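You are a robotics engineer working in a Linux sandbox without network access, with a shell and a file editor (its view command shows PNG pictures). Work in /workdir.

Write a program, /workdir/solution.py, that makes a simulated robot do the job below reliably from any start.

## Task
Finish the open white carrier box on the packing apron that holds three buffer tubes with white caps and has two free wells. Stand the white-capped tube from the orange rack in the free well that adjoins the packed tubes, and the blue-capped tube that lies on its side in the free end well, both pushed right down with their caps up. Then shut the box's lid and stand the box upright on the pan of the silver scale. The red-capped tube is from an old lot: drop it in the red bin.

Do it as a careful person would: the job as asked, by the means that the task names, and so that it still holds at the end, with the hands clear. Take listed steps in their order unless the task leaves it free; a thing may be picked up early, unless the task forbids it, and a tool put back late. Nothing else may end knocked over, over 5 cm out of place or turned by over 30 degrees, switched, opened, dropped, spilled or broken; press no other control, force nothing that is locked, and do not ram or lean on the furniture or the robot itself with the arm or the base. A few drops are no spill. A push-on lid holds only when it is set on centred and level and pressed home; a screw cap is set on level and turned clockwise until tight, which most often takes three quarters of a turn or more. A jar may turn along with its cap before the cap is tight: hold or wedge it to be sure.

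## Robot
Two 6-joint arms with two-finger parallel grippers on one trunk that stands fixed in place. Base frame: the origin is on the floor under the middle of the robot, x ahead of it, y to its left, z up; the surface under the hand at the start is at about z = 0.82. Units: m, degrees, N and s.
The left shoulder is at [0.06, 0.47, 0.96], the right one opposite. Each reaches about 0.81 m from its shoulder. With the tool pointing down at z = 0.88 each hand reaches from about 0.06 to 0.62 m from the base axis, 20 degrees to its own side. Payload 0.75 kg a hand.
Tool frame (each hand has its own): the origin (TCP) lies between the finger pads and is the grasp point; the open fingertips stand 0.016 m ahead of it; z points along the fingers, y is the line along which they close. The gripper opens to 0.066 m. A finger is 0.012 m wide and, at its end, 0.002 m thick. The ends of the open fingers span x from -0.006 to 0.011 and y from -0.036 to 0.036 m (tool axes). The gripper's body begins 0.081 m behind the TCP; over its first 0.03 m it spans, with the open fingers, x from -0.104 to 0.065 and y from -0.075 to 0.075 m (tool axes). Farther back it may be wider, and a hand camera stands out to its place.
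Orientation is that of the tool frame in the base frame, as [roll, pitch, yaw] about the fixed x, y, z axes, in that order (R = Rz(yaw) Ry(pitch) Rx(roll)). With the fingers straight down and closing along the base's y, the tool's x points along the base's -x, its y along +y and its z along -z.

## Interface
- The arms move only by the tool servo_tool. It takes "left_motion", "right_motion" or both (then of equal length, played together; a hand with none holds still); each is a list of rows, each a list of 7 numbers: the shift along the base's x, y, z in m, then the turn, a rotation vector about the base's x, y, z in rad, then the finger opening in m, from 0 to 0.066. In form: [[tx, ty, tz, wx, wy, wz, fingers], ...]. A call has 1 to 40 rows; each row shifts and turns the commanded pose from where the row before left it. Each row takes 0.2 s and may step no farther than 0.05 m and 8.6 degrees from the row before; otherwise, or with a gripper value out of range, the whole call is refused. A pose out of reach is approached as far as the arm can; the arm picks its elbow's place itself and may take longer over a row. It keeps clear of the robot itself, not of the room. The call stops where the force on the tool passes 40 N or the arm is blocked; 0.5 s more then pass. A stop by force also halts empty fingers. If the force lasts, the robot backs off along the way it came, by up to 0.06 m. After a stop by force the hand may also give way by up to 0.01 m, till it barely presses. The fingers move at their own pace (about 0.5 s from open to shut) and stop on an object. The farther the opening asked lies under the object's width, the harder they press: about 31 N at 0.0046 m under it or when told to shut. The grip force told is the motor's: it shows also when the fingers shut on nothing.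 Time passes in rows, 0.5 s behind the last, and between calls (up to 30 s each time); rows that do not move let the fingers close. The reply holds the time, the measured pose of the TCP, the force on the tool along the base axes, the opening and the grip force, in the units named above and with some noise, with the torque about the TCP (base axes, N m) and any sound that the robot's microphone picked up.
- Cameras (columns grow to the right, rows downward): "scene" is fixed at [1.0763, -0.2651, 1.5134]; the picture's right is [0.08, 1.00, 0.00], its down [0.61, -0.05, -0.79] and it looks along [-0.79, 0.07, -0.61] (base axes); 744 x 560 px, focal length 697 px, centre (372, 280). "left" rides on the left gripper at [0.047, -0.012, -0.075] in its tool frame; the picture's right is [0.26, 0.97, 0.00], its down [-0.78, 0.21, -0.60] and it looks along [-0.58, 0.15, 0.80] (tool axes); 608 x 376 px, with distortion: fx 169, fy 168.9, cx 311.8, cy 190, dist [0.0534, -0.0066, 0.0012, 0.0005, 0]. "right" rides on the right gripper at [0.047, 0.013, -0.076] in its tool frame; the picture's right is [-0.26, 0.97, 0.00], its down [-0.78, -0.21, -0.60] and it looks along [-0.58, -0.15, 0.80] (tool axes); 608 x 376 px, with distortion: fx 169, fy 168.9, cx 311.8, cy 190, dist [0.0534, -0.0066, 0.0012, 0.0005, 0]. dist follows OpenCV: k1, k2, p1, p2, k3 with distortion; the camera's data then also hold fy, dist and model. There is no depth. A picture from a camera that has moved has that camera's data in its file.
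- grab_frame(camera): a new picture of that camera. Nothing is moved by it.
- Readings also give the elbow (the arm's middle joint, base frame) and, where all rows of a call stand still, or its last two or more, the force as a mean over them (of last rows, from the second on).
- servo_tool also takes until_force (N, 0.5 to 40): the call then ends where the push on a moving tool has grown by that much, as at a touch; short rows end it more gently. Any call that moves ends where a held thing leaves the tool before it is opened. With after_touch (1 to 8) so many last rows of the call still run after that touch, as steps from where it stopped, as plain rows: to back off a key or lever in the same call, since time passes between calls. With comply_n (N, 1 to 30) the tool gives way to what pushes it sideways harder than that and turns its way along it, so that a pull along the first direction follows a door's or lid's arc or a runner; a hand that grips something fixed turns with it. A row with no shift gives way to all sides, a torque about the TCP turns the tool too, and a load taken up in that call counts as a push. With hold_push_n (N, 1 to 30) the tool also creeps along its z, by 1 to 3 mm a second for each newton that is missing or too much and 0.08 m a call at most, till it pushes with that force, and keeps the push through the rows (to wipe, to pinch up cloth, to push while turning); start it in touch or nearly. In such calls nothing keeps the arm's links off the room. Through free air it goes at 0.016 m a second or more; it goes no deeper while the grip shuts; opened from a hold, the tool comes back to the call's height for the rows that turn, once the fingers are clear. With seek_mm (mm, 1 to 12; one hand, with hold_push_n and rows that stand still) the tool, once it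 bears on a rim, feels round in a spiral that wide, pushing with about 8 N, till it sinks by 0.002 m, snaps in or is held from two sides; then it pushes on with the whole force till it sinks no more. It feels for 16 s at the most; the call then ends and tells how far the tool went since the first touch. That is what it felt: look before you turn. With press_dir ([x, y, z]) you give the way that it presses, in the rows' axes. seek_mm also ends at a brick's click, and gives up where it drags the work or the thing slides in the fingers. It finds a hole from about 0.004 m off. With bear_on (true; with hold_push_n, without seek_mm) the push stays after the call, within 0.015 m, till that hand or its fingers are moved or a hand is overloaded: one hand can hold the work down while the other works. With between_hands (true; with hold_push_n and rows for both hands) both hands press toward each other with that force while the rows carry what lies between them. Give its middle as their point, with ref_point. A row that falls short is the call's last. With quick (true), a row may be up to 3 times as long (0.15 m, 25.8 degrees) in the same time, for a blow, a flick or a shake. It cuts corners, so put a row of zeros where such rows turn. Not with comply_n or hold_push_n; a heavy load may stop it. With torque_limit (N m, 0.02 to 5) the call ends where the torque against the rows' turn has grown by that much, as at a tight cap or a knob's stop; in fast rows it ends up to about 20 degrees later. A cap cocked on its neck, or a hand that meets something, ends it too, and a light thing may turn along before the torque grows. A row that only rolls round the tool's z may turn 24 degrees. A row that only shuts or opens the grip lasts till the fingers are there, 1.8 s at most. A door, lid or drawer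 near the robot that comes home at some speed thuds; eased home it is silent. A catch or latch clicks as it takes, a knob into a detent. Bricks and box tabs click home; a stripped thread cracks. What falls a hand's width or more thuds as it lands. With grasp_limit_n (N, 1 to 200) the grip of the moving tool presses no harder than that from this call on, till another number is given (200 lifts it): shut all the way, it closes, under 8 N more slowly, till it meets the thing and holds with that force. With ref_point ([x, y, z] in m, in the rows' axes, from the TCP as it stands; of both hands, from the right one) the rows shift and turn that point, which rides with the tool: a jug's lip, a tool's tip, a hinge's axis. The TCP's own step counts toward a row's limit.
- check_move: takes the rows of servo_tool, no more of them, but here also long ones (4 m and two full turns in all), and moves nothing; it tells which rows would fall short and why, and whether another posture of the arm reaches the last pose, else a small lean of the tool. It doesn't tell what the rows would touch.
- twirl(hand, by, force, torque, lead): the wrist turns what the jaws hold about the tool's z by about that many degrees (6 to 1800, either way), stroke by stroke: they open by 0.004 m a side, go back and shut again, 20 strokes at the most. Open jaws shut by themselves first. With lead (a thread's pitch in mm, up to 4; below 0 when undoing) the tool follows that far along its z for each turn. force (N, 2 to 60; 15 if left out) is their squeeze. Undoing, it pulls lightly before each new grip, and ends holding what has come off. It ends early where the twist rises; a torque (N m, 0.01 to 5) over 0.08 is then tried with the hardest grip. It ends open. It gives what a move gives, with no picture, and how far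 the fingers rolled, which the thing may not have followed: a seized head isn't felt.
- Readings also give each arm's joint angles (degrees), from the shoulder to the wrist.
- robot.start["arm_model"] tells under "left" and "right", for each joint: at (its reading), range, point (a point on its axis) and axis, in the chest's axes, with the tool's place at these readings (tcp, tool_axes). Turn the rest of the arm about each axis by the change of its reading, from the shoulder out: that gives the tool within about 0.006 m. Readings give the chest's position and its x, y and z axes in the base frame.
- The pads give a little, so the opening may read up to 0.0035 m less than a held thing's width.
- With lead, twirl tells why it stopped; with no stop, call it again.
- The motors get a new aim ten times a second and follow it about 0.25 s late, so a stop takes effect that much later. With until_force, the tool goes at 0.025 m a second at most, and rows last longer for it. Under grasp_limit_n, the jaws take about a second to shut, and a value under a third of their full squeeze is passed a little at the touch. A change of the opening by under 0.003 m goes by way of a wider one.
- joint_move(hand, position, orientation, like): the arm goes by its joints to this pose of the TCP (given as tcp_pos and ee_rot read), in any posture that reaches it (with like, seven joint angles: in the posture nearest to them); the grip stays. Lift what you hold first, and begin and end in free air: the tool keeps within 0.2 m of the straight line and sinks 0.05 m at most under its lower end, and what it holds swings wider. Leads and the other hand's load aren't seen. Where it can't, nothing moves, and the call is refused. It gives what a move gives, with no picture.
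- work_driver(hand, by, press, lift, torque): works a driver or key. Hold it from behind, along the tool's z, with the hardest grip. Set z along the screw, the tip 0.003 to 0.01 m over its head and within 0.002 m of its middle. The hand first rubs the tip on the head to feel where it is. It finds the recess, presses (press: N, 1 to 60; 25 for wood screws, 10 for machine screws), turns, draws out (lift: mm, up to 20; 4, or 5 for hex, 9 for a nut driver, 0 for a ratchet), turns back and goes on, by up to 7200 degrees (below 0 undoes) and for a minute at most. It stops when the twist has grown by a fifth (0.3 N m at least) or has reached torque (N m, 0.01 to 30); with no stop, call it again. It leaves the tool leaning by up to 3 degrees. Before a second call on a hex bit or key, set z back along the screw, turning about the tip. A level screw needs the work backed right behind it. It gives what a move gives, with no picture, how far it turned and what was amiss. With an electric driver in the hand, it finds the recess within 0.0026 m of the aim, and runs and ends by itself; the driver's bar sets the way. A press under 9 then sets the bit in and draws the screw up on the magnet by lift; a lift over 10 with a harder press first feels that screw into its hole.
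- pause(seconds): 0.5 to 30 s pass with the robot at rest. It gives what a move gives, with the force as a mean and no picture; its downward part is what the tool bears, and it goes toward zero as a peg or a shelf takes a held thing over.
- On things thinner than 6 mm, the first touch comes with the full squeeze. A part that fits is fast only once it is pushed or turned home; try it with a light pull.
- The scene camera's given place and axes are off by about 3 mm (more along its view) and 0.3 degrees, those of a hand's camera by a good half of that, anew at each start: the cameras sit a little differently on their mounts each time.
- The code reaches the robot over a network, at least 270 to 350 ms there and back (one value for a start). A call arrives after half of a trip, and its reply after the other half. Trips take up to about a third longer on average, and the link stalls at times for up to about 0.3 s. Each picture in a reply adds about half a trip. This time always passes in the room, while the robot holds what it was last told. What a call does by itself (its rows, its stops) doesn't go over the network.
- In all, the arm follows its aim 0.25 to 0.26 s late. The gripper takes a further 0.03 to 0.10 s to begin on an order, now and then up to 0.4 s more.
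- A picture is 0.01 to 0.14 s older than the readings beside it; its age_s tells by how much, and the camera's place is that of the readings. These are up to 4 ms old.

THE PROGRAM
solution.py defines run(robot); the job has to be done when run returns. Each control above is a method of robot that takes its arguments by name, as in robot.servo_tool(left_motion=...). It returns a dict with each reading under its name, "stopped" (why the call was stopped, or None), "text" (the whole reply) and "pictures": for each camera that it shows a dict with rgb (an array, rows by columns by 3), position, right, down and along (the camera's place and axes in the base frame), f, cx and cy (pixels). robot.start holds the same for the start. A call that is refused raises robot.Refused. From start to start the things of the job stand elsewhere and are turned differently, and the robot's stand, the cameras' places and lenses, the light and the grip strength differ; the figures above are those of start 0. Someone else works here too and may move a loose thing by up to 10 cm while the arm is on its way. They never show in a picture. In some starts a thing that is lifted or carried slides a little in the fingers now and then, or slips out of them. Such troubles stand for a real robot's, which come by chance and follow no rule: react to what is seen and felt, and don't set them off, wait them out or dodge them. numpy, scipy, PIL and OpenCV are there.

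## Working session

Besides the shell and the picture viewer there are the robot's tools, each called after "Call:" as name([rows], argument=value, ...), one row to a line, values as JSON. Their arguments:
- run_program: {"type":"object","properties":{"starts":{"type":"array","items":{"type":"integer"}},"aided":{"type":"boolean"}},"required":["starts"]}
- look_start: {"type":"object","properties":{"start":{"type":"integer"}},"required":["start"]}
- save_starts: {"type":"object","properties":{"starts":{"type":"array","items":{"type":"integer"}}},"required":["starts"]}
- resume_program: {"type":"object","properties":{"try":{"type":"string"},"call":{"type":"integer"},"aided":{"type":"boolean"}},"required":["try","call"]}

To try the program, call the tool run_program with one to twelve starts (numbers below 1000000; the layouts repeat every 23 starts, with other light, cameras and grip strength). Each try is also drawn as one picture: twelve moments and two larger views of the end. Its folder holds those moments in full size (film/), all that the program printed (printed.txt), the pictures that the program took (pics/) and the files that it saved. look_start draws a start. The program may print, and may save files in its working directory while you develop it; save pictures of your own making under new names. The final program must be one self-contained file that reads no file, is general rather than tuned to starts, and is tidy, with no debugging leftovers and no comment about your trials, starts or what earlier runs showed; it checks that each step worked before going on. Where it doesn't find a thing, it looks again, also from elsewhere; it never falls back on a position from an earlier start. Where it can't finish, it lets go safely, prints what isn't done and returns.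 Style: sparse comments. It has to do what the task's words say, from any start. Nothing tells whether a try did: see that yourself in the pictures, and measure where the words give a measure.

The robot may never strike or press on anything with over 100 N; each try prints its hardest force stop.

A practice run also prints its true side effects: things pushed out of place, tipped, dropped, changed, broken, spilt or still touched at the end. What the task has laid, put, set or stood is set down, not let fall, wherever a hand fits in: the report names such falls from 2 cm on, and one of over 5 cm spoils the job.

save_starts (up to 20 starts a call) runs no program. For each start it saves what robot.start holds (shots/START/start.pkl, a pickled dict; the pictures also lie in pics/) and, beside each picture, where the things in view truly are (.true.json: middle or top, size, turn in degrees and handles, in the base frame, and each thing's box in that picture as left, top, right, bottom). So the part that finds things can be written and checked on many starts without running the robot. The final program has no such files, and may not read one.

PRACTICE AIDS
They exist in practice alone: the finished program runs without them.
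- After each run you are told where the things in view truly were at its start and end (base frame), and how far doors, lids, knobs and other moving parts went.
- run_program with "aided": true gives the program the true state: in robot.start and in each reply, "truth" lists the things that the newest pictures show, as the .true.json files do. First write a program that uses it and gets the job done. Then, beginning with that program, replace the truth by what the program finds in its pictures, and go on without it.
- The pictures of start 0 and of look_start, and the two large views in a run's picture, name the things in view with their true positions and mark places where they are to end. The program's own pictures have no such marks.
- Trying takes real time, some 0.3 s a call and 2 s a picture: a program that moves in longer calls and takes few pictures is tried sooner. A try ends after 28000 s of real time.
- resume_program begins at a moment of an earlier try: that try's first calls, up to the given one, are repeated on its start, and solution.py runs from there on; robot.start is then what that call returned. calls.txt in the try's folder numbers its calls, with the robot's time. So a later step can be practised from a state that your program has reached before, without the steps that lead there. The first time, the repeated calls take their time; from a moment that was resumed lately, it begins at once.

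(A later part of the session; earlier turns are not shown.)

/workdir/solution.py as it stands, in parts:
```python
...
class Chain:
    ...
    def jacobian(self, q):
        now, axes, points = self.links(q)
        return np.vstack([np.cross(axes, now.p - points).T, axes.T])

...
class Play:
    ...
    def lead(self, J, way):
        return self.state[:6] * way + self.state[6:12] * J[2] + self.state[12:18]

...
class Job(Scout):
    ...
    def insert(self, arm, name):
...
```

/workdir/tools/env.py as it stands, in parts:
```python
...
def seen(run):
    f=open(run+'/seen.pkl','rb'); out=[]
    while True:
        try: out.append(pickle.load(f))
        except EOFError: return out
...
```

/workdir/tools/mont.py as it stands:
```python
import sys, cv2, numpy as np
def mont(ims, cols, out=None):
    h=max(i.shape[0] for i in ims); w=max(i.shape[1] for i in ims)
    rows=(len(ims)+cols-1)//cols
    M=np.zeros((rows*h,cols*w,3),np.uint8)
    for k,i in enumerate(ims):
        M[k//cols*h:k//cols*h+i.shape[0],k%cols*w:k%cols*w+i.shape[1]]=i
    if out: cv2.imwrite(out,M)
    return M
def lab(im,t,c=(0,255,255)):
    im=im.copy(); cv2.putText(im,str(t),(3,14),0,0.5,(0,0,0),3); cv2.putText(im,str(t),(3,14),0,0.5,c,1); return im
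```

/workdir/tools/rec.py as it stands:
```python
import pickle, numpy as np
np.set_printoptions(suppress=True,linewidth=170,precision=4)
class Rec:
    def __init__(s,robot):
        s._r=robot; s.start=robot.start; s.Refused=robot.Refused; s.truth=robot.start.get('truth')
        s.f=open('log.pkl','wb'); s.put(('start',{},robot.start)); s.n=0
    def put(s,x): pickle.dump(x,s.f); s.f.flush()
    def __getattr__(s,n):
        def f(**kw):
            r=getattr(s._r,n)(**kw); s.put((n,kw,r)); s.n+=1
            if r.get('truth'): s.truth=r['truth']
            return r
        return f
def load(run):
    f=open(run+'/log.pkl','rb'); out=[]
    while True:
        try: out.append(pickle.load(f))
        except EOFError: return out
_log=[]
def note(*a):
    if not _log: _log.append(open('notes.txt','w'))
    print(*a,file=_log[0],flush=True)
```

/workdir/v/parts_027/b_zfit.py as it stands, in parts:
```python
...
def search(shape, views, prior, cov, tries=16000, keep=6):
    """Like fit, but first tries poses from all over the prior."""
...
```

Call:
run_program(starts=[64,50,57,46,59,66], aided=true)

```text
start 64: the program ran to its end; ended at 129 s after 43 calls; force stops 0; side effects: none; picture: runs/030_start64/film.png
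truly, at the start (base frame, m): packed small tube middle [0.636, -0.062, 0.846], turned -90.0 degrees; fourth well of the carrier box in dial pocket 3 top [0.4, 0.115, 0.822], turned -90.0 degrees; loose small tube middle [0.433, -0.023, 0.826], turned 0.0 degrees; last well of the carrier box in dial pocket 3 top [0.4, 0.1, 0.822], turned -90.0 degrees; box lid middle [0.417, 0.13, 0.883], turned to 120.0 degrees (shut 0.0, open 115.0); carrier box middle [0.4, 0.13, 0.845], turned -90.0 degrees; check scale pan top [0.368, -0.13, 0.838], turned -90.0 degrees; red-capped old-lot tube middle [0.53, -0.281, 0.83], turned -101.0 degrees; reject bin middle [0.366, -0.355, 0.855], turned 143.0 degrees; check scale tare button middle [0.292, -0.175, 0.839], slid to -0.0 (shut 0.0, open 0.002); check scale middle [0.35, -0.13, 0.829], turned -90.0 degrees; packed small tube middle [0.4, 0.13, 0.845], turned -16.0 degrees; packed small tube middle [0.4, 0.145, 0.845], turned -53.0 degrees; packed small tube middle [0.4, 0.16, 0.845], turned -90.0 degrees; box lid middle [0.567, 0.05, 0.889], turned to 120.0 degrees (shut 0.0, open 115.0); carrier box middle [0.55, 0.05, 0.851], turned -90.0 degrees
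truly, at the end (base frame, m): packed small tube middle [0.636, -0.062, 0.846], turned -90.0 degrees; fourth well of the carrier box in dial pocket 3 top [0.416, 0.107, 0.822], turned -94.0 degrees; loose small tube middle [0.433, -0.023, 0.826], turned 0.0 degrees; last well of the carrier box in dial pocket 3 top [0.415, 0.093, 0.822], turned -94.0 degrees; box lid middle [0.415, 0.123, 0.871], turned to -0.0 degrees (shut 0.0, open 115.0); carrier box middle [0.417, 0.122, 0.845], turned -94.0 degrees; check scale pan top [0.368, -0.13, 0.838], turned -90.0 degrees; red-capped old-lot tube middle [0.53, -0.281, 0.83], turned -101.0 degrees; reject bin middle [0.366, -0.355, 0.855], turned 143.0 degrees; carrier box middle [0.55, 0.05, 0.851], turned -90.0 degrees; box lid middle [0.567, 0.05, 0.889], turned to 120.0 degrees (shut 0.0, open 115.0); check scale middle [0.35, -0.13, 0.829], turned -90.0 degrees; check scale tare button middle [0.292, -0.175, 0.839], slid to -0.0 (shut 0.0, open 0.002); hex key middle [0.7, 0.21, 0.822], turned -100.0 degrees; print button middle [0.513, -0.515, 0.9], slid to -0.0 (shut 0.0, open 0.004); tube rack middle [0.645, -0.115, 0.831], turned -94.0 degrees
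truly, parts that move: box lid turns from 0 (shut) to 115 (open) degrees: 120 at the start, 120 to 120 on the way, 120 at the end; check scale tare button slides from 0 (shut) to 2 (open) mm: -0 at the start, -0 to -0 on the way, -0 at the end; box lid turns from 0 (shut) to 115 (open) degrees: 120 at the start, 120 to 120 on the way, 120 at the end; box lid turns from 0 (shut) to 115 (open) degrees: 120 at the start, 120 to 120 on the way, 120 at the end; print button slides from 0 (shut) to 4 (open) mm: -0 at the start, -0 to -0 on the way, -0 at the end; index button slides from 0 (shut) to 4 (open) mm: -0 at the start, -0 to -0 on the way, -0 at the end; check button slides from 0 (shut) to 4 (open) mm: -0 at the start, -0 to -0 on the way, -0 at the end; reset button slides from 0 (shut) to 4 (open) mm: -0 at the start, -0 to -0 on the way, -0 at the end

start 50: the program ran to its end; ended at 133 s after 46 calls; force stops 0; side effects: none; picture: runs/030_start50/film.png
truly, at the start (base frame, m): packed small tube middle [0.636, -0.062, 0.846], turned -90.0 degrees; fourth well of the carrier box in dial pocket 3 top [0.4, 0.115, 0.822], turned -90.0 degrees; loose small tube middle [0.433, -0.023, 0.826], turned 0.0 degrees; last well of the carrier box in dial pocket 3 top [0.4, 0.1, 0.822], turned -90.0 degrees; box lid middle [0.417, 0.13, 0.883], turned to 120.0 degrees (shut 0.0, open 115.0); carrier box middle [0.4, 0.13, 0.845], turned -90.0 degrees; check scale pan top [0.368, -0.13, 0.838], turned -90.0 degrees; red-capped old-lot tube middle [0.53, -0.281, 0.83], turned -101.0 degrees; reject bin middle [0.368, -0.348, 0.855], turned -4.0 degrees; check scale tare button middle [0.292, -0.175, 0.839], slid to -0.0 (shut 0.0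, open 0.002); check scale middle [0.35, -0.13, 0.829], turned -90.0 degrees; packed small tube middle [0.4, 0.13, 0.845], turned -16.0 degrees; packed small tube middle [0.4, 0.145, 0.845], turned -53.0 degrees; packed small tube middle [0.4, 0.16, 0.845], turned -90.0 degrees; box lid middle [0.567, 0.05, 0.889], turned to 120.0 degrees (shut 0.0, open 115.0); carrier box middle [0.55, 0.05, 0.851], turned -90.0 degrees
truly, at the end (base frame, m): packed small tube middle [0.636, -0.062, 0.846], turned -90.0 degrees; fourth well of the carrier box in dial pocket 3 top [0.415, 0.11, 0.822], turned -91.0 degrees; loose small tube middle [0.433, -0.023, 0.826], turned 0.0 degrees; last well of the carrier box in dial pocket 3 top [0.414, 0.095, 0.822], turned -91.0 degrees; box lid middle [0.413, 0.126, 0.871], turned to -0.0 degrees (shut 0.0, open 115.0); carrier box middle [0.415, 0.125, 0.845], turned -91.0 degrees; check scale pan top [0.368, -0.13, 0.838], turned -90.0 degrees; red-capped old-lot tube middle [0.53, -0.281, 0.83], turned -101.0 degrees; reject bin middle [0.368, -0.348, 0.855], turned -4.0 degrees; carrier box middle [0.55, 0.05, 0.851], turned -90.0 degrees; box lid middle [0.567, 0.05, 0.889], turned to 120.0 degrees (shut 0.0, open 115.0); top drawer middle [0.342, 0.19, 0.655], slid to 0.0 (shut 0.0, open 0.34); check scale middle [0.35, -0.13, 0.829], turned -90.0 degrees; check scale tare button middle [0.292, -0.175, 0.839], slid to -0.0 (shut 0.0, open 0.002); hex key middle [0.7, 0.21, 0.822], turned -100.0 degrees; check button middle [0.546, 0.449, 0.895], slid to -0.0 (shut 0.0, open 0.004)
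truly, parts that move: box lid turns from 0 (shut) to 115 (open) degrees: 120 at the start, 120 to 120 on the way, 120 at the end; check scale tare button slides from 0 (shut) to 2 (open) mm: -0 at the start, -0 to -0 on the way, -0 at the end; box lid turns from 0 (shut) to 115 (open) degrees: 120 at the start, 120 to 120 on the way, 120 at the end; check button slides from 0 (shut) to 4 (open) mm: -0 at the start, -0 to -0 on the way, -0 at the end; box lid turns from 0 (shut) to 115 (open) degrees: 120 at the start, 120 to 120 on the way, 120 at the end; print button slides from 0 (shut) to 4 (open) mm: -0 at the start, -0 to -0 on the way, -0 at the end; index button slides from 0 (shut) to 4 (open) mm: -0 at the start, -0 to -0 on the way, -0 at the end; reset button slides from 0 (shut) to 4 (open) mm: -0 at the start, -0 to -0 on the way, -0 at the end

start 57: the program ran to its end; ended at 266 s after 96 calls; force stops 0; side effects: none; picture: runs/030_start57/film.png
truly, at the start (base frame, m): packed small tube middle [0.636, -0.062, 0.846], turned -90.0 degrees; fourth well of the carrier box in dial pocket 3 top [0.4, 0.115, 0.822], turned -90.0 degrees; loose small tube middle [0.433, -0.023, 0.826], turned 0.0 degrees; last well of the carrier box in dial pocket 3 top [0.4, 0.1, 0.822], turned -90.0 degrees; box lid middle [0.417, 0.13, 0.883], turned to 120.0 degrees (shut 0.0, open 115.0); carrier box middle [0.4, 0.13, 0.845], turned -90.0 degrees; check scale pan top [0.368, -0.13, 0.838], turned -90.0 degrees; red-capped old-lot tube middle [0.53, -0.281, 0.83], turned -101.0 degrees; reject bin middle [0.363, -0.379, 0.855], turned -75.0 degrees; check scale tare button middle [0.292, -0.175, 0.839], slid to -0.0 (shut 0.0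, open 0.002); check scale middle [0.35, -0.13, 0.829], turned -90.0 degrees; packed small tube middle [0.4, 0.13, 0.845], turned -16.0 degrees; packed small tube middle [0.4, 0.145, 0.845], turned -53.0 degrees; packed small tube middle [0.4, 0.16, 0.845], turned -90.0 degrees; box lid middle [0.567, 0.05, 0.889], turned to 120.0 degrees (shut 0.0, open 115.0); carrier box middle [0.55, 0.05, 0.851], turned -90.0 degrees
truly, at the end (base frame, m): packed small tube middle [0.636, -0.062, 0.846], turned -90.0 degrees; fourth well of the carrier box in dial pocket 3 top [0.39, 0.112, 0.822], turned -80.0 degrees; loose small tube middle [0.433, -0.023, 0.826], turned 0.0 degrees; last well of the carrier box in dial pocket 3 top [0.393, 0.098, 0.822], turned -80.0 degrees; box lid middle [0.386, 0.127, 0.871], turned to -0.0 degrees (shut 0.0, open 115.0); carrier box middle [0.388, 0.127, 0.845], turned -80.0 degrees; check scale pan top [0.368, -0.13, 0.838], turned -90.0 degrees; red-capped old-lot tube middle [0.53, -0.281, 0.83], turned -101.0 degrees; reject bin middle [0.363, -0.379, 0.855], turned -75.0 degrees; carrier box middle [0.55, 0.05, 0.851], turned -90.0 degrees; box lid middle [0.567, 0.05, 0.889], turned to 120.0 degrees (shut 0.0, open 115.0); check scale middle [0.35, -0.13, 0.829], turned -90.0 degrees; check scale tare button middle [0.292, -0.175, 0.839], slid to -0.0 (shut 0.0, open 0.002); hex key middle [0.7, 0.21, 0.822], turned -100.0 degrees; check button middle [0.546, 0.449, 0.895], slid to -0.0 (shut 0.0, open 0.004); tube rack middle [0.645, -0.115, 0.831], turned -94.0 degrees
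truly, parts that move: box lid turns from 0 (shut) to 115 (open) degrees: 120 at the start, 120 to 120 on the way, 120 at the end; check scale tare button slides from 0 (shut) to 2 (open) mm: -0 at the start, -0 to -0 on the way, -0 at the end; box lid turns from 0 (shut) to 115 (open) degrees: 120 at the start, 120 to 120 on the way, 120 at the end; box lid turns from 0 (shut) to 115 (open) degrees: 120 at the start, 120 to 120 on the way, 120 at the end; check button slides from 0 (shut) to 4 (open) mm: -0 at the start, -0 to -0 on the way, -0 at the end; index button slides from 0 (shut) to 4 (open) mm: -0 at the start, -0 to -0 on the way, -0 at the end; print button slides from 0 (shut) to 4 (open) mm: -0 at the start, -0 to -0 on the way, -0 at the end; reset button slides from 0 (shut) to 4 (open) mm: -0 at the start, -0 to -0 on the way, -0 at the end

start 46: the program crashed; ended at 299 s after 67 calls; force stops 0; side effects: dial box3 tipped; packed dial box3 tipped; packed dial box3 tipped; packed dial box3 tipped; picture: runs/030_start46/film.png
truly, at the start (base frame, m): packed small tube middle [0.636, -0.112, 0.846], turned -90.0 degrees; fourth well of the carrier box in dial pocket 3 top [0.4, 0.065, 0.822], turned -90.0 degrees; loose small tube middle [0.433, -0.073, 0.826], turned 0.0 degrees; last well of the carrier box in dial pocket 3 top [0.4, 0.05, 0.822], turned -90.0 degrees; box lid middle [0.417, 0.08, 0.883], turned to 120.0 degrees (shut 0.0, open 115.0); carrier box middle [0.4, 0.08, 0.845], turned -90.0 degrees; check scale pan top [0.368, -0.18, 0.838], turned -90.0 degrees; red-capped old-lot tube middle [0.53, -0.331, 0.83], turned -101.0 degrees; reject bin middle [0.351, -0.458, 0.855], turned 18.0 degrees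; check scale tare button middle [0.292, -0.225, 0.839], slid to -0.0 (shut 0.0, open 0.002); packed small tube middle [0.4, 0.08, 0.845], turned -16.0 degrees; packed small tube middle [0.4, 0.095, 0.845], turned -53.0 degrees; packed small tube middle [0.4, 0.11, 0.845], turned -90.0 degrees; check scale middle [0.35, -0.18, 0.829], turned -90.0 degrees; steel tray middle [0.535, -0.335, 0.828], turned -95.0 degrees; box lid middle [0.567, 0.0, 0.889], turned to 120.0 degrees (shut 0.0, open 115.0)
truly, at the end (base frame, m): packed small tube middle [0.636, -0.112, 0.846], turned -90.0 degrees; fourth well of the carrier box in dial pocket 3 top [0.383, 0.064, 0.831], turned -89.0 degrees; last well of the carrier box in dial pocket 3 top [0.383, 0.049, 0.831], turned -89.0 degrees; box lid middle [0.325, 0.078, 0.853], turned to 146.6 degrees (shut 0.0, open 115.0); carrier box middle [0.359, 0.079, 0.831], turned -89.0 degrees; check scale pan top [0.368, -0.18, 0.838], turned -90.0 degrees; red-capped old-lot tube middle [0.53, -0.331, 0.83], turned -101.0 degrees; reject bin middle [0.351, -0.458, 0.855], turned 18.0 degrees; print button middle [0.513, -0.565, 0.9], slid to -0.0 (shut 0.0, open 0.004); printer lid middle [0.591, -0.535, 0.902], turned to -0.0 degrees (shut 0.0, open 105.0); steel tray middle [0.535, -0.335, 0.828], turned -95.0 degrees; label printer middle [0.551, -0.535, 0.857], turned -90.0 degrees; used label roll middle [0.587, -0.535, 0.854], turned 0.0 degrees; check scale tare button middle [0.292, -0.225, 0.839], slid to -0.0 (shut 0.0, open 0.002); check scale middle [0.35, -0.18, 0.829], turned -90.0 degrees; label printer cord middle [0.546, -0.672, 0.831]
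truly, parts that move: box lid turns from 0 (shut) to 115 (open) degrees: 120 at the start, 120 to 120 on the way, 120 at the end; check scale tare button slides from 0 (shut) to 2 (open) mm: -0 at the start, -0 to -0 on the way, -0 at the end; box lid turns from 0 (shut) to 115 (open) degrees: 120 at the start, 120 to 120 on the way, 120 at the end; print button slides from 0 (shut) to 4 (open) mm: -0 at the start, -0 to -0 on the way, -0 at the end; box lid turns from 0 (shut) to 115 (open) degrees: 120 at the start, 120 to 146.6 on the way, 146.6 at the end; index button slides from 0 (shut) to 4 (open) mm: -0 at the start, -0 to -0 on the way, -0 at the end; reset button slides from 0 (shut) to 4 (open) mm: -0 at the start, -0 to -0 on the way, -0 at the end; emergency stop button slides from 0 (shut) to 7 (open) mm: 0 at the start, 0 to 0 on the way, 0 at the end
Traceback (most recent call last):
  File "solution.py", line 1921, in run
    job.achieve(job.shut)
    ~~~~~~~~~~~^^^^^^^^^^
  File "solution.py", line 1829, in achieve
    return step(*args)
  File "solution.py", line 1690, in shut
    self.need(BOX)
    ~~~~~~~~~^^^^^
  File "solution.py", line 1403, in need
    self.find(name)
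    ~~~~~~~~~^^^^^^
  File "solution.py", line 1366, in find
    raise Missing(f"the {name} is nowhere to be seen")
<run_path>.Missing: the box is nowhere to be seen

start 59: the program ran to its end; ended at 110 s after 43 calls; force stops 0; side effects: none; picture: runs/030_start59/film.png
truly, at the start (base frame, m): packed small tube middle [0.636, -0.112, 0.846], turned -90.0 degrees; fourth well of the carrier box in dial pocket 3 top [0.4, 0.065, 0.822], turned -90.0 degrees; loose small tube middle [0.433, -0.073, 0.826], turned 0.0 degrees; last well of the carrier box in dial pocket 3 top [0.4, 0.05, 0.822], turned -90.0 degrees; box lid middle [0.417, 0.08, 0.883], turned to 120.0 degrees (shut 0.0, open 115.0); carrier box middle [0.4, 0.08, 0.845], turned -90.0 degrees; check scale pan top [0.368, -0.18, 0.838], turned -90.0 degrees; red-capped old-lot tube middle [0.53, -0.331, 0.83], turned -101.0 degrees; reject bin middle [0.299, -0.353, 0.855], turned -76.0 degrees; check scale tare button middle [0.292, -0.225, 0.839], slid to -0.0 (shut 0.0, open 0.002); check scale middle [0.35, -0.18, 0.829], turned -90.0 degrees; packed small tube middle [0.4, 0.08, 0.845], turned -16.0 degrees; packed small tube middle [0.4, 0.095, 0.845], turned -53.0 degrees; packed small tube middle [0.4, 0.11, 0.845], turned -90.0 degrees; steel tray middle [0.535, -0.335, 0.828], turned -95.0 degrees; box lid middle [0.567, 0.0, 0.889], turned to 120.0 degrees (shut 0.0, open 115.0)
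truly, at the end (base frame, m): packed small tube middle [0.636, -0.112, 0.846], turned -90.0 degrees; fourth well of the carrier box in dial pocket 3 top [0.398, 0.06, 0.822], turned -90.0 degrees; loose small tube middle [0.433, -0.073, 0.826], turned 0.0 degrees; last well of the carrier box in dial pocket 3 top [0.398, 0.045, 0.822], turned -90.0 degrees; box lid middle [0.396, 0.075, 0.871], turned to -0.0 degrees (shut 0.0, open 115.0); carrier box middle [0.398, 0.075, 0.845], turned -90.0 degrees; check scale pan top [0.368, -0.18, 0.838], turned -90.0 degrees; red-capped old-lot tube middle [0.53, -0.331, 0.83], turned -101.0 degrees; reject bin middle [0.299, -0.353, 0.855], turned -76.0 degrees; carrier box middle [0.55, 0.0, 0.851], turned -90.0 degrees; box lid middle [0.567, 0.0, 0.889], turned to 120.0 degrees (shut 0.0, open 115.0); check scale middle [0.35, -0.18, 0.829], turned -90.0 degrees; check scale tare button middle [0.292, -0.225, 0.839], slid to -0.0 (shut 0.0, open 0.002); hex key middle [0.7, 0.16, 0.822], turned -100.0 degrees; print button middle [0.513, -0.565, 0.9], slid to -0.0 (shut 0.0, open 0.004); tube rack middle [0.645, -0.165, 0.831], turned -94.0 degrees
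truly, parts that move: box lid turns from 0 (shut) to 115 (open) degrees: 120 at the start, 120 to 120 on the way, 120 at the end; check scale tare button slides from 0 (shut) to 2 (open) mm: -0 at the start, -0 to -0 on the way, -0 at the end; box lid turns from 0 (shut) to 115 (open) degrees: 120 at the start, 120 to 120 on the way, 120 at the end; box lid turns from 0 (shut) to 115 (open) degrees: 117.3 at the start, 117.3 to 117.3 on the way, 117.3 at the end; box lid turns from 0 (shut) to 115 (open) degrees: 89.2 at the start, 27.3 to 89.2 on the way, 27.3 at the end; box lid turns from 0 (shut) to 115 (open) degrees: 7 at the start, 7 to 7 on the way, 7 at the end; box lid turns from 0 (shut) to 115 (open) degrees: -0 at the start, -0 to -0 on the way, -0 at the end; box lid turns from 0 (shut) to 115 (open) degrees: -0 at the start, -0 to -0 on the way, -0 at the end

start 66: the program ran to its end; ended at 135 s after 47 calls; force stops 0; side effects: none; picture: runs/030_start66/film.png
truly, at the start (base frame, m): packed small tube middle [0.636, 0.138, 0.846], turned -90.0 degrees; fourth well of the carrier box in dial pocket 3 top [0.4, 0.315, 0.822], turned -90.0 degrees; loose small tube middle [0.433, 0.177, 0.826], turned 0.0 degrees; last well of the carrier box in dial pocket 3 top [0.4, 0.3, 0.822], turned -90.0 degrees; box lid middle [0.417, 0.33, 0.883], turned to 120.0 degrees (shut 0.0, open 115.0); carrier box middle [0.4, 0.33, 0.845], turned -90.0 degrees; check scale pan top [0.368, 0.07, 0.838], turned -90.0 degrees; red-capped old-lot tube middle [0.53, -0.081, 0.83], turned -101.0 degrees; reject bin middle [0.303, -0.179, 0.855], turned 35.0 degrees; print button middle [0.513, -0.315, 0.9], slid to -0.0 (shut 0.0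, open 0.004); packed small tube middle [0.4, 0.36, 0.845], turned -90.0 degrees; packed small tube middle [0.4, 0.345, 0.845], turned -53.0 degrees; packed small tube middle [0.4, 0.33, 0.845], turned -16.0 degrees; label printer plug middle [0.602, -0.477, 0.872], turned -90.0 degrees; label printer cord middle [0.546, -0.422, 0.831]; shipping carton left flap middle [0.462, -0.719, 0.904], turned to 7.0 degrees (shut -90.0, open 60.0)
truly, at the end (base frame, m): packed small tube middle [0.636, 0.138, 0.846], turned -90.0 degrees; fourth well of the carrier box in dial pocket 3 top [0.402, 0.313, 0.822], turned -90.0 degrees; loose small tube middle [0.433, 0.177, 0.826], turned 0.0 degrees; last well of the carrier box in dial pocket 3 top [0.402, 0.298, 0.822], turned -90.0 degrees; box lid middle [0.4, 0.328, 0.871], turned to -0.0 degrees (shut 0.0, open 115.0); carrier box middle [0.402, 0.328, 0.845], turned -90.0 degrees; check scale pan top [0.368, 0.07, 0.838], turned -90.0 degrees; red-capped old-lot tube middle [0.53, -0.081, 0.83], turned -101.0 degrees; reject bin middle [0.303, -0.179, 0.855], turned 35.0 degrees; carrier box middle [0.55, 0.25, 0.851], turned -90.0 degrees; box lid middle [0.567, 0.25, 0.889], turned to 120.0 degrees (shut 0.0, open 115.0); top drawer middle [0.342, 0.39, 0.655], slid to 0.0 (shut 0.0, open 0.34); check scale middle [0.35, 0.07, 0.829], turned -90.0 degrees; check scale tare button middle [0.292, 0.025, 0.839], slid to -0.0 (shut 0.0, open 0.002); hex key middle [0.7, 0.41, 0.822], turned -100.0 degrees; tube rack middle [0.645, 0.085, 0.831], turned -94.0 degrees
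truly, parts that move: box lid turns from 0 (shut) to 115 (open) degrees: 120 at the start, 120 to 120 on the way, 120 at the end; print button slides from 0 (shut) to 4 (open) mm: -0 at the start, -0 to -0 on the way, -0 at the end; shipping carton left flap turns from -90 (shut) to 60 (open) degrees: 7 at the start, 7 to 7 on the way, 7 at the end; box lid turns from 0 (shut) to 115 (open) degrees: 120 at the start, 82.6 to 120 on the way, 82.6 at the end; box lid turns from 0 (shut) to 115 (open) degrees: 120 at the start, 120 to 120 on the way, 120 at the end; check scale tare button slides from 0 (shut) to 2 (open) mm: -0 at the start, -0 to -0 on the way, -0 at the end; top drawer slides from 0 (shut) to 340 (open) mm: 0 at the start, 0 to 0 on the way, 0 at the end; box lid turns from 0 (shut) to 115 (open) degrees: 112.9 at the start, 112.9 to 112.9 on the way, 112.9 at the end
```

```bash
cd /workdir && for d in runs/030*; do echo == $d; sed -n '/STEP shut/,$p' $d/notes.txt | grep -a "FOLDING\|miss\|LID\|pressed\|TROUBLE" | head -32 | cut -c1-160 | sed 's/FOLDING//; s/, None//; s/  */ /g'; done
```

```text
== runs/030_start46
 miss l [1.0 -0.3 0.1] 
 [-13.2 47.2 0. 34. ] [-13.4 0.9 42.0] [([0.402, 0.08, 0.845], 0, -89.0), ([0.418, 0.08, 0.884], 114.4)] 
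 [-12. 47. 0. 25.] [-12.5 -0.0 42.5] [([0.402, 0.08, 0.845], 0, -90.0), ([0.413, 0.08, 0.884], 96.3)] 
 [-12. 46.7 10.7 25. ] [-11.4 -0.0 46.3] [([0.406, 0.08, 0.847], 12, -90.0), ([0.409, 0.08, 0.888], 93.9)] 
 [-12. 46.3 21.3 25. ] [-11.4 -0.3 46.8] [([0.405, 0.08, 0.847], 14, -90.0), ([0.406, 0.08, 0.888], 90.7)] 
 [-12. 46. 32. 25.] [-12.5 -0.2 46.8] [([0.405, 0.08, 0.847], 15, -90.0), ([0.403, 0.08, 0.887], 78.4)] 
 [-19. 49. 32. 25.] [-19.1 0.6 49.2] [([0.404, 0.08, 0.848], 17, -90.0), ([0.398, 0.08, 0.886], 69.6)] 
 [-25. 49. 32. 25.] [-26.3 -0.4 49.3] [([0.401, 0.08, 0.848], 22, -90.0), ([0.391, 0.08, 0.883], 59.1)] 
 [-25. 41.5 32. 25. ] [-25.6 0.2 41.5] [([0.397, 0.08, 0.847], 40, -89.0), ([0.376, 0.08, 0.879], 66.6)] 
 [-25. 34. 32. 25.] [-25.2 1.8 33.2] [([0.405, 0.081, 0.835], 80, -90.0), ([0.377, 0.081, 0.863], 150.0)] 
LID [0.37 0.46 0.35 0.35] [([0.379, 0.079, 0.847], 32, -89.0), ([0.381, 0.079, 0.887], 150.0)]
TROUBLE Lost('the box is not where it was') 40
TROUBLE Missing('the box is nowhere to be seen') 67
== runs/030_start50
 miss l [0.3 0.4 -2.3] 
 miss l [0.2 -1.2 -0.4] 
 [-13.2 47.2 0. 34. ] [-13.5 1.2 41.8] [([0.404, 0.13, 0.845], 0, -88.0), ([0.419, 0.13, 0.884], 111.2)] 
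 [-12. 47. 0. 25.] [-13.4 0.4 40.6] [([0.401, 0.13, 0.846], 0, -90.0), ([0.413, 0.13, 0.885], 96.1)] 
 [-12. 46.7 10.7 25. ] [-11.7 -0.3 47.3] [([0.405, 0.129, 0.847], 11, -90.0), ([0.409, 0.129, 0.888], 95.6)] 
 [-12. 46.3 21.3 25. ] [-12.5 0.2 47.5] [([0.404, 0.129, 0.847], 13, -90.0), ([0.405, 0.129, 0.888], 90.1)] 
 [-12. 46. 32. 25.] [-12.2 -0.2 46.9] [([0.404, 0.129, 0.847], 13, -90.0), ([0.403, 0.129, 0.886], 77.1)] 
 [-19. 49. 32. 25.] [-19.1 -0.2 49.2] [([0.403, 0.129, 0.847], 15, -90.0), ([0.397, 0.129, 0.885], 62.9)] 
 [-25. 49. 32. 25.] [-25.3 0.3 48.9] [([0.402, 0.129, 0.848], 18, -90.0), ([0.392, 0.129, 0.881], 45.5)] 
 [-25. 41.5 32. 25. ] [-23.9 -0.8 43.7] [([0.403, 0.128, 0.847], 16, -90.0), ([0.393, 0.128, 0.874], 13.0)] 
 [-25. 34. 32. 25.] [-22.6 -1.2 40.4] [([0.403, 0.128, 0.847], 15, -90.0), ([0.395, 0.128, 0.871], -0.0)] thud
LID [0.53 0.29 0.25 0.24] [([0.413, 0.128, 0.845], 0, -91.0), ([0.411, 0.128, 0.871], -0.0)]
 miss l [0.3 -1.0 6.2] 
 miss l [-1.0 1.4 -3.5] 
 miss l [0.2 -1.6 1.2] 
 miss l [-0.3 -1.4 1.5] 
pressed [-2.8 -0.3 52.7] [ 8.7 -8.6 18. ]
LID [0.65 0.54 0.3 ] [([0.415, 0.125, 0.845], 0, -91.0), ([0.413, 0.126, 0.871], -0.0)]
== runs/030_start57
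 miss l [-1.3 -0.1 -6.6] 
 miss l [0.5 0.5 -4.1] 
 miss l [-0.9 0.2 -3.8] 
 miss l [-1.0 0.6 -4.0] 
 [-13.2 47.2 0. 34. ] [-13.7 0.1 41.5] [([0.401, 0.13, 0.845], 0, -90.0), ([0.418, 0.13, 0.883], 119.9)] 
 [-12. 47. 0. 25.] [-12.3 1.0 42.0] [([0.402, 0.13, 0.845], 0, -90.0), ([0.414, 0.13, 0.884], 98.6)] 
 [-12. 46.7 10.7 25. ] [-12.7 1.1 46.6] [([0.406, 0.129, 0.847], 14, -84.0), ([0.407, 0.129, 0.888], 94.5)] 
 [-12. 46.3 21.3 25. ] [-10.5 -0.1 46.9] [([0.406, 0.129, 0.847], 13, -84.0), ([0.406, 0.129, 0.887], 83.3)] 
 [-12. 46. 32. 25.] [-12.8 1.4 47.4] [([0.406, 0.129, 0.847], 15, -85.0), ([0.403, 0.129, 0.886], 74.8)] 
 [-19. 49. 32. 25.] [-20.8 -0.0 48.1] [([0.402, 0.129, 0.848], 23, -85.0), ([0.393, 0.128, 0.886], 74.7)] 
 [-25. 49. 32. 25.] [-23.6 -0.1 49.3] [([0.4, 0.129, 0.848], 26, -85.0), ([0.39, 0.128, 0.885], 74.7)] 
 [-25. 41.5 32. 25. ] [-23.8 0.8 40.4] [([0.398, 0.129, 0.848], 31, -85.0), ([0.384, 0.128, 0.884], 74.6)] 
 [-25. 34. 32. 25.] [-26.1 -1.3 33.2] [([0.395, 0.129, 0.847], 38, -85.0), ([0.376, 0.127, 0.881], 74.6)] 
LID [0.41 0.37 0.27 0.27] [([0.375, 0.126, 0.848], 26, -80.0), ([0.381, 0.127, 0.887], 150.0)]
 miss l [0.8 -0.2 2.4] 
 miss l [-0.6 -0.2 -0.2] 
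pressed [-3.3 0.5 50.4] [-5.6 5.8 7.9]
TROUBLE Lost('the box is not where it was') 46
 miss l [1.0 0.2 3.7] 
 miss l [-2.1 0.3 -0.1] 
 miss l [0.7 -0.4 0.3] 
pressed [-3.9 -0.8 48.7] [ 3.3 -3.4 12.5]
LID [0.56 0.52 0.66] [([0.386, 0.128, 0.845], 0, -79.0), ([0.408, 0.132, 0.878], 150.0)]
 miss l [-0.6 -0.8 -1.1] 
 [-13.2 47.2 0. 34. ] [-12.6 0.4 46.3] [([0.386, 0.129, 0.845], 0, -79.0), ([0.404, 0.132, 0.883], 122.0)] 
 [-12. 47. 0. 25.] [-11.4 0.1 45.9] [([0.388, 0.129, 0.846], 2, -79.0), ([0.398, 0.131, 0.885], 92.7)] 
 [-12. 46.7 10.7 25. ] [-12.1 -0.6 46.8] [([0.386, 0.129, 0.846], 3, -80.0), ([0.395, 0.13, 0.885], 90.9)] 
 [-12. 46.3 21.3 25. ] [-11.9 0.7 45.9] [([0.387, 0.129, 0.846], 1, -79.0), ([0.392, 0.13, 0.884], 69.9)] 
 [-12. 46. 32. 25.] [-11.3 0.4 46.7] [([0.387, 0.129, 0.845], 0, -79.0), ([0.391, 0.13, 0.882], 61.0)] 
 [-19. 49. 32. 25.] [-19.5 1.3 48.7] [([0.387, 0.129, 0.845], 0, -79.0), ([0.387, 0.129, 0.879], 39.9)] 
 [-25. 49. 32. 25.] [-24.5 -0.3 49.3] [([0.387, 0.129, 0.845], 0, -79.0), ([0.386, 0.129, 0.877], 28.1)] 
 [-25. 41.5 32. 25. ] [-24.0 -0.3 42.6] [([0.385, 0.129, 0.846], 2, -79.0), ([0.383, 0.128, 0.873], 9.7)] 
== runs/030_start59
 miss l [-1.1 0.4 -2.3] 
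 miss l [-0.5 -0.9 -0.0] 
 [-13.2 47.2 0. 34. ] [-13.3 0.2 44.9] [([0.401, 0.08, 0.845], 0, -90.0), ([0.417, 0.08, 0.883], 117.3)] 
 [-12. 47. 0. 25.] [-12.6 -1.0 47.5] [([0.4, 0.079, 0.845], 0, -90.0), ([0.41, 0.079, 0.884], 89.2)] 
 [-12. 46.7 10.7 25. ] [-11.1 -0.5 47.6] [([0.4, 0.079, 0.845], 0, -90.0), ([0.408, 0.079, 0.884], 81.1)] 
 [-12. 46.3 21.3 25. ] [-11.6 -0.0 46.9] [([0.4, 0.079, 0.845], 0, -90.0), ([0.405, 0.079, 0.883], 68.8)] 
 [-12. 46. 32. 25.] [-13.1 0.3 47.3] [([0.4, 0.079, 0.845], 0, -90.0), ([0.403, 0.079, 0.882], 56.5)] 
 [-19. 49. 32. 25.] [-18.5 -0.3 49.4] [([0.4, 0.079, 0.845], 0, -90.0), ([0.4, 0.079, 0.879], 39.3)] 
 [-25. 49. 32. 25.] [-23.8 0.0 49.8] [([0.4, 0.079, 0.845], 0, -90.0), ([0.398, 0.079, 0.877], 27.3)] 
 [-25. 41.5 32. 25. ] [-23.7 -0.1 43.1] [([0.397, 0.079, 0.846], 3, -90.0), ([0.393, 0.079, 0.872], 7.0)] 
 [-25. 34. 32. 25.] [-22.7 -1.1 40.7] [([0.397, 0.078, 0.845], 0, -90.0), ([0.394, 0.078, 0.87], -0.0)] thud
LID [0.62 0.28 0.2 0.2 ] [([0.396, 0.077, 0.845], 0, -90.0), ([0.394, 0.077, 0.871], -0.0)]
 miss l [1.0 0.0 2.7] 
 miss l [0.6 -0.1 1.2] 
 miss l [1.0 0.1 -0.2] 
pressed [-2.2 -2.2 53.4] [ 8.2 -8.7 16.7]
LID [0.61 0.5 0.27] [([0.398, 0.075, 0.845], 0, -90.0), ([0.396, 0.075, 0.871], -0.0)]
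== runs/030_start64
 miss l [1.1 -0.6 -1.0] 
 [-13.2 47.2 0. 34. ] [-13.3 -0.7 42.7] [([0.403, 0.13, 0.845], 0, -89.0), ([0.418, 0.13, 0.884], 111.3)] 
 [-12. 47. 0. 25.] [-13.4 1.4 42.4] [([0.402, 0.13, 0.846], 1, -89.0), ([0.413, 0.13, 0.885], 96.0)] 
 [-12. 46.7 10.7 25. ] [-13.8 -0.1 47.6] [([0.406, 0.128, 0.852], 17, -90.0), ([0.405, 0.128, 0.893], 93.4)] 
 [-12. 46.3 21.3 25. ] [-12.6 0.5 46.8] [([0.408, 0.128, 0.855], 25, -90.0), ([0.402, 0.129, 0.895], 93.3)] 
 [-12. 46. 32. 25.] [-10.8 0.1 46.9] [([0.406, 0.125, 0.847], 13, -93.0), ([0.404, 0.126, 0.886], 74.2)] 
 [-19. 49. 32. 25.] [-20.0 0.2 48.8] [([0.404, 0.126, 0.848], 19, -93.0), ([0.396, 0.126, 0.884], 60.2)] 
 [-25. 49. 32. 25.] [-25.1 -1.2 49.8] [([0.403, 0.126, 0.848], 20, -93.0), ([0.393, 0.126, 0.881], 48.5)] 
 [-25. 41.5 32. 25. ] [-24.7 -0.8 43.4] [([0.405, 0.125, 0.848], 18, -93.0), ([0.394, 0.126, 0.873], 10.8)] 
 [-25. 34. 32. 25.] [-22.3 -1.6 40.9] [([0.406, 0.124, 0.847], 15, -93.0), ([0.397, 0.125, 0.871], -0.0)] thud
LID [0.6 0.28 0.24 0.24] [([0.416, 0.123, 0.845], 0, -94.0), ([0.414, 0.124, 0.871], -0.0)]
 miss l [-0.7 1.1 2.8] 
 miss l [-0.4 0.4 -1.4] 
 miss l [0.2 0.3 -0.6] 
pressed [-3.3 -0.9 52.5] [ 0.4 0.3 13.4]
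LID [0.61 0.51 0.28] [([0.417, 0.122, 0.845], 0, -94.0), ([0.415, 0.123, 0.871], -0.0)]
== runs/030_start66
 miss l [-1.0 0.0 -2.6] 
 miss l [1.8 -0.2 -0.4] 
 miss l [0.4 0.0 -1.6] 
 miss l [-2.3 0.8 -2.7] 
 [-13.2 47.2 0. 34. ] [-13.5 -0.1 46.5] [([0.402, 0.33, 0.845], 0, -88.0), ([0.417, 0.33, 0.884], 112.9)] 
 [-12. 47. 0. 25.] [-11.9 -0.0 46.8] [([0.401, 0.33, 0.846], 2, -89.0), ([0.412, 0.33, 0.885], 96.5)] 
 [-12. 46.7 10.7 25. ] [-11.5 0.3 48.0] [([0.4, 0.33, 0.846], 0, -90.0), ([0.409, 0.33, 0.884], 82.6)] 
 [-12. 46.3 21.3 25. ] [-10.7 -0.1 46.2] [([0.401, 0.33, 0.845], 0, -89.0), ([0.407, 0.33, 0.883], 69.5)] 
 [-12. 46. 32. 25.] [-11.5 -1.0 47.0] [([0.401, 0.33, 0.845], 0, -89.0), ([0.404, 0.33, 0.882], 58.5)] 
 [-19. 49. 32. 25.] [-19.6 1.0 48.5] [([0.401, 0.33, 0.845], 0, -89.0), ([0.401, 0.33, 0.878], 34.4)] 
 [-25. 49. 32. 25.] [-25.1 0.5 49.7] [([0.401, 0.33, 0.845], 0, -89.0), ([0.4, 0.33, 0.877], 28.2)] 
 [-25. 41.5 32. 25. ] [-25.4 0.8 40.9] [([0.398, 0.33, 0.846], 3, -90.0), ([0.394, 0.33, 0.871], -0.0)] thud
 [-25. 34. 32. 25.] [-22.0 0.0 39.1] [([0.4, 0.329, 0.845], 0, -90.0), ([0.398, 0.329, 0.87], -0.0)] 
LID [0.74 0.4 0.31 0.31] [([0.399, 0.329, 0.845], 0, -90.0), ([0.397, 0.329, 0.871], -0.0)]
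 miss l [-1.3 -0.4 2.8] 
 miss l [0.1 0.3 0.7] 
pressed [-1.6 -0.8 52.7] [ 4. -1.5 20.4]
LID [0.64 0.54 0.3 ] [([0.402, 0.328, 0.845], 0, -90.0), ([0.4, 0.328, 0.871], -0.0)]
```

```bash
cd /workdir && cat > tools/replay.py <<'E'
"""python tools/replay.py RUN lo hi : replays a run's log through the current solution.py and prints the joint servoing."""
import sys,os,tempfile; sys.path.insert(0,'/workdir/tools')
from rec import load
import numpy as np
run=os.path.abspath(sys.argv[1]); lo,hi=int(sys.argv[2]),int(sys.argv[3]); L=load(run)
src=open(sys.argv[4] if len(sys.argv)>4 else '/workdir/solution.py').read()
os.chdir(tempfile.mkdtemp()); G={}; exec(compile(src,'s','exec'),G)
class End(BaseException): pass
class R:
    start=L[0][2]; Refused=Exception; n=0
    def __getattr__(s,name):
        def f(**kw):
            R.n+=1
            if R.n>hi: raise End
            assert L[R.n][0]==name,(R.n,name,L[R.n][0]); return L[R.n][2]
        return f
old=G['Arm'].follow; D=np.degrees; np.set_printoptions(precision=2,suppress=True,linewidth=200)
def follow(self,path,opening=None,free=True,**o):
    q0=self.q.copy(); st=self.play.state.copy(); J=self.chain.jacobian(path[-1]); rest=self.play.lead(J,0)
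    r=old(self,path,opening,free,**o)
    if R.n>=lo: print(R.n,self.side[0],len(path),'want',D(path[-1]-q0)[:4],'err',D(self.q-path[-1])[:4],'play',D(st[:4]),'rest',D(rest[:4]),'dz %.1f'%(J[2]@(self.q-path[-1])*1e3))
    return r
G['Arm'].follow=follow
G['TRACE']=G['HUNT']=lambda *a:None
try: G['run'](R())
except End: pass
E
(OMP_NUM_THREADS=1 python tools/replay.py runs/030_start57 0 34 > v/r1.txt &  OMP_NUM_THREADS=1 python tools/replay.py runs/030_start46 0 30 > v/r2.txt; wait); cat v/r1.txt v/r2.txt | sed 's/  */ /g'
```

```text
1 l 18 want [-64.64 -59.53 45.38 -0.17] err [-1.47 -0.57 -0.67 1.04] play [0.2 1.05 0.45 0.22] rest [-0. -0.36 -0.25 -0. ] dz 5.3
2 r 5 want [ 10.02 13.05 -3.76 -15.7 ] err [ 0.24 -0.31 -0.15 -0.17] play [0.2 1.05 0.45 0.22] rest [ 0. -1.17 -0.25 -0.1 ] dz 3.9
4 r 26 want [-74.9 -72.71 50.05 15.8 ] err [-1.5 -0.21 -0.44 1. ] play [0.18 1.1 0.42 0.22] rest [-0.04 -0.31 -0.18 0.01] dz 3.2
5 l 21 want [ 54.75 66.67 -22.1 -13.04] err [-0.06 0.31 0.18 -0.06] play [0.2 0.9 0.47 0.22] rest [ 0.03 -0.81 -0.13 -0.13] dz -3.6
7 l 13 want [ -2.52 14.17 -28.24 11.23] err [ 0.13 0.02 -0.29 -0.13] play [0.2 0.82 0.5 0.22] rest [ 0.09 -1.1 -0.23 -0.03] dz 1.3
9 l 2 want [-0.64 0.24 5.93 0.29] err [-0.06 0.23 -0.03 0.11] play [0.21 0.8 0.5 0.22] rest [-0.04 -0.99 -0.18 0.13] dz -1.8
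11 l 4 want [ 0.37 1.23 2.99 -0.43] err [ 0.04 0.1 -0.23 -0.16] play [0.21 0.79 0.42 0.22] rest [-0.02 -1.11 -0.18 0.09] dz 0.3
13 l 3 want [ 0.35 -0.64 0.91 -0.13] err [0.08 0.63 0.25 0.1 ] play [0.2 0.8 0.45 0.18] rest [-0.01 -1.13 -0.06 0.1 ] dz -6.6
14 l 1 want [-0.08 -0.63 -0.25 -0.1 ] err [-0.05 0.57 -0.16 -0.07] play [0.19 0.83 0.45 0.18] rest [-0.01 -1.17 -0.05 0.07] dz -4.1
15 l 1 want [ 0.05 -0.57 0.16 0.07] err [-0.04 0.52 -0.14 0.24] play [0.17 0.85 0.43 0.16] rest [ 0.02 -1.21 0.02 0.07] dz -3.9
16 l 1 want [ 0.04 -0.52 0.14 -0.23] err [ 0.03 0.5 -0.05 0.02] play [0.17 0.87 0.43 0.13] rest [ 0.03 -1.23 0.04 0.03] dz -4.1
17 l 1 want [-0.03 -0.5 0.05 -0.02] err [0.02 0.47 0.03 0.02] play [0.17 0.89 0.43 0.13] rest [ 0.03 -1.26 0.05 0.03] dz -4.2
18 l 3 want [ 0.25 -0.88 0.74 -0.02] err [ 0.02 0.84 -0.24 0.04] play [0.17 0.9 0.43 0.13] rest [ 0.03 -1.27 0.06 0.03] dz -6.0
20 l 4 want [ 0.26 -1.25 0.99 -0.04] err [-0.07 0.54 0.11 0.04] play [0.17 0.92 0.44 0.13] rest [ 0.04 -1.31 0.12 0.02] dz -5.1
22 l 4 want [ 3.72 -5.26 8.27 -9.52] err [-0.05 -0.23 0.35 0.1 ] play [0.17 1.18 0.44 0.14] rest [ 0.13 -1.6 0.19 -0.03] dz 0.1
24 l 2 want [ 4.03 -3.11 7.12 -12.81] err [-0.2 -0.02 -0.08 0.12] play [0.17 1.17 0.43 0.13] rest [ 0.08 -1.51 -0.05 0.02] dz 0.7
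26 l 3 want [ 4.35 -1.74 6.59 -16.64] err [-0.08 -0.39 0.24 0.31] play [0.18 1.17 0.43 0.13] rest [ 0.1 -1.47 -0.05 0.09] dz 1.5
28 l 4 want [ 0.91 -0.5 0.51 -0.29] err [ 0.1 -0.02 0.12 0.3 ] play [0.18 1.16 0.42 0.13] rest [ 0.15 -1.27 -0.27 0.06] dz -0.9
30 l 3 want [ 0.62 -0.47 0.66 -0.53] err [-0.2 0.08 -0.25 0.23] play [0.18 1.16 0.42 0.12] rest [ 0.12 -1.26 -0.36 0.02] dz 0.4
32 l 5 want [ 0.2 0.71 0.7 -0.98] err [-0.08 0.18 0.03 -0.42] play [0.18 1.16 0.42 0.12] rest [ 0.19 -1.26 -0.32 0.02] dz -1.1
34 l 4 want [ 0.08 0.62 0.38 -0.36] err [ 0.18 0.1 -0.01 -0.03] play [0.18 1.13 0.43 0.12] rest [ 0.19 -1.32 -0.27 0.01] dz -0.7
1 r 12 want [-37.28 -54.28 38.39 -0.09] err [ 0.21 -0.78 -0.63 -0.09] play [0.2 1.05 0.45 0.22] rest [-0. -0.36 -0.25 -0. ] dz 5.8
2 l 20 want [-65.58 -68.35 57.64 -0.09] err [-0.73 -0.58 -0.94 0.66] play [0.2 1.05 0.45 0.22] rest [ 0. -0.35 -0.25 -0. ] dz 6.9
4 r 26 want [ 74.52 73.75 -49.6 -15.54] err [ 0.07 -0.37 1.22 -0.31] play [0.2 0.86 0.5 0.21] rest [ 0.05 -0.88 0.01 -0.06] dz -3.2
6 r 26 want [-74.72 -72.63 49.02 15.9 ] err [-0.49 -0.3 -0.04 0.51] play [0.22 0.91 0.6 0.2 ] rest [ 0.04 -0.16 -0.53 0.13] dz 1.0
7 l 24 want [ 58.01 73.72 -34.17 -13.36] err [ 0.07 0.14 0.34 -0.04] play [0.2 0.89 0.5 0.22] rest [ 0.02 -0.84 0.05 -0.11] dz -3.3
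9 l 13 want [ -3.83 12.86 -25.41 12.61] err [-0.25 0.16 -0.22 0.3 ] play [0.2 0.85 0.55 0.22] rest [-0.03 -1.04 -0.13 -0.06] dz -0.4
11 l 2 want [0.03 0.98 3.09 0.38] err [ 0.17 0.27 -0.06 -0.08] play [0.19 0.84 0.53 0.22] rest [ 0.14 -1.06 -0.29 -0.16] dz -2.2
13 l 4 want [-0.03 0.97 3.26 0.01] err [-0.06 -0.28 0.54 -0.01] play [0.14 0.84 0.47 0.22] rest [ 0.07 -1.23 -0.21 -0.15] dz -0.2
15 l 2 want [ 0.23 -0.06 -0.01 -0.04] err [ 0.05 0.08 -0.15 -0.27] play [0.14 0.82 0.43 0.22] rest [ 0.06 -1.14 -0.43 -0.12] dz 0.1
16 l 3 want [ 0.22 -0.53 1.02 0.27] err [-0.01 0.42 0.28 -0.07] play [0.14 0.83 0.43 0.16] rest [ 0.07 -1.14 -0.42 -0.07] dz -5.3
18 l 3 want [ 0.29 -0.87 0.57 0.07] err [ 0.02 0.59 -0.15 0.03] play [0.14 0.86 0.43 0.17] rest [ 0.08 -1.17 -0.42 -0.06] dz -4.6
20 l 4 want [ 3.53 -5.61 9.37 -9.48] err [-0.11 0.11 -0.15 0.08] play [0.14 1.09 0.44 0.16] rest [ 0.17 -1.43 -0.33 -0.13] dz -0.2
22 l 3 want [ 3.92 -3.62 8.09 -12.2 ] err [-0.06 -0.07 0.02 -0.02] play [0.15 1.1 0.44 0.17] rest [ 0.22 -1.46 -0.23 -0.22] dz 0.6
24 l 3 want [ 3.98 -1.84 6.71 -15.14] err [-0. -0.17 0.09 0.14] play [0.15 1.1 0.44 0.17] rest [ 0.2 -1.41 -0.24 -0.18] dz 0.9
26 l 4 want [ 0.78 -0.66 0.68 -0.18] err [-0.06 -0.16 0.22 -0.01] play [0.15 1.1 0.44 0.16] rest [ 0.17 -1.32 -0.38 -0.1 ] dz 0.3
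28 l 4 want [ 0.74 -0.31 0.58 -0.2 ] err [ 0.21 -0.15 0.24 -0.28] play [0.15 1.1 0.43 0.16] rest [ 0.16 -1.27 -0.44 -0.09] dz 0.4
30 l 5 want [-0.21 0.85 0.22 -0.28] err [ 0.12 -0.07 0.2 -0.31] play [0.15 1.09 0.43 0.16] rest [ 0.09 -1.24 -0.44 -0.09] dz 0.0
```

```bash
cd /workdir && cat > t14.py <<'E'
import sys,re,glob; sys.path.insert(0,'tools')
from env import *
ims=[]
for d in sorted(glob.glob('runs/030*')):
    L=load(d); S=seen(d)
    notes=open(d+'/notes.txt').read(); lo=int(re.search(r'STEP shut the lid (\d+)',notes).group(1))
    ks=[k for k in range(lo,len(L)) if L[k][0]=='grab_frame']
    for k in (ks[5],ks[7]):
        ims.append(lab(np.ascontiguousarray(L[k][2]['pictures']['left']['rgb'][:280,130:490,::-1]),d[-2:]+' %d'%k))
mont(ims,4,'v/a.png')
E
python t14.py
```

```text
(no output)
```

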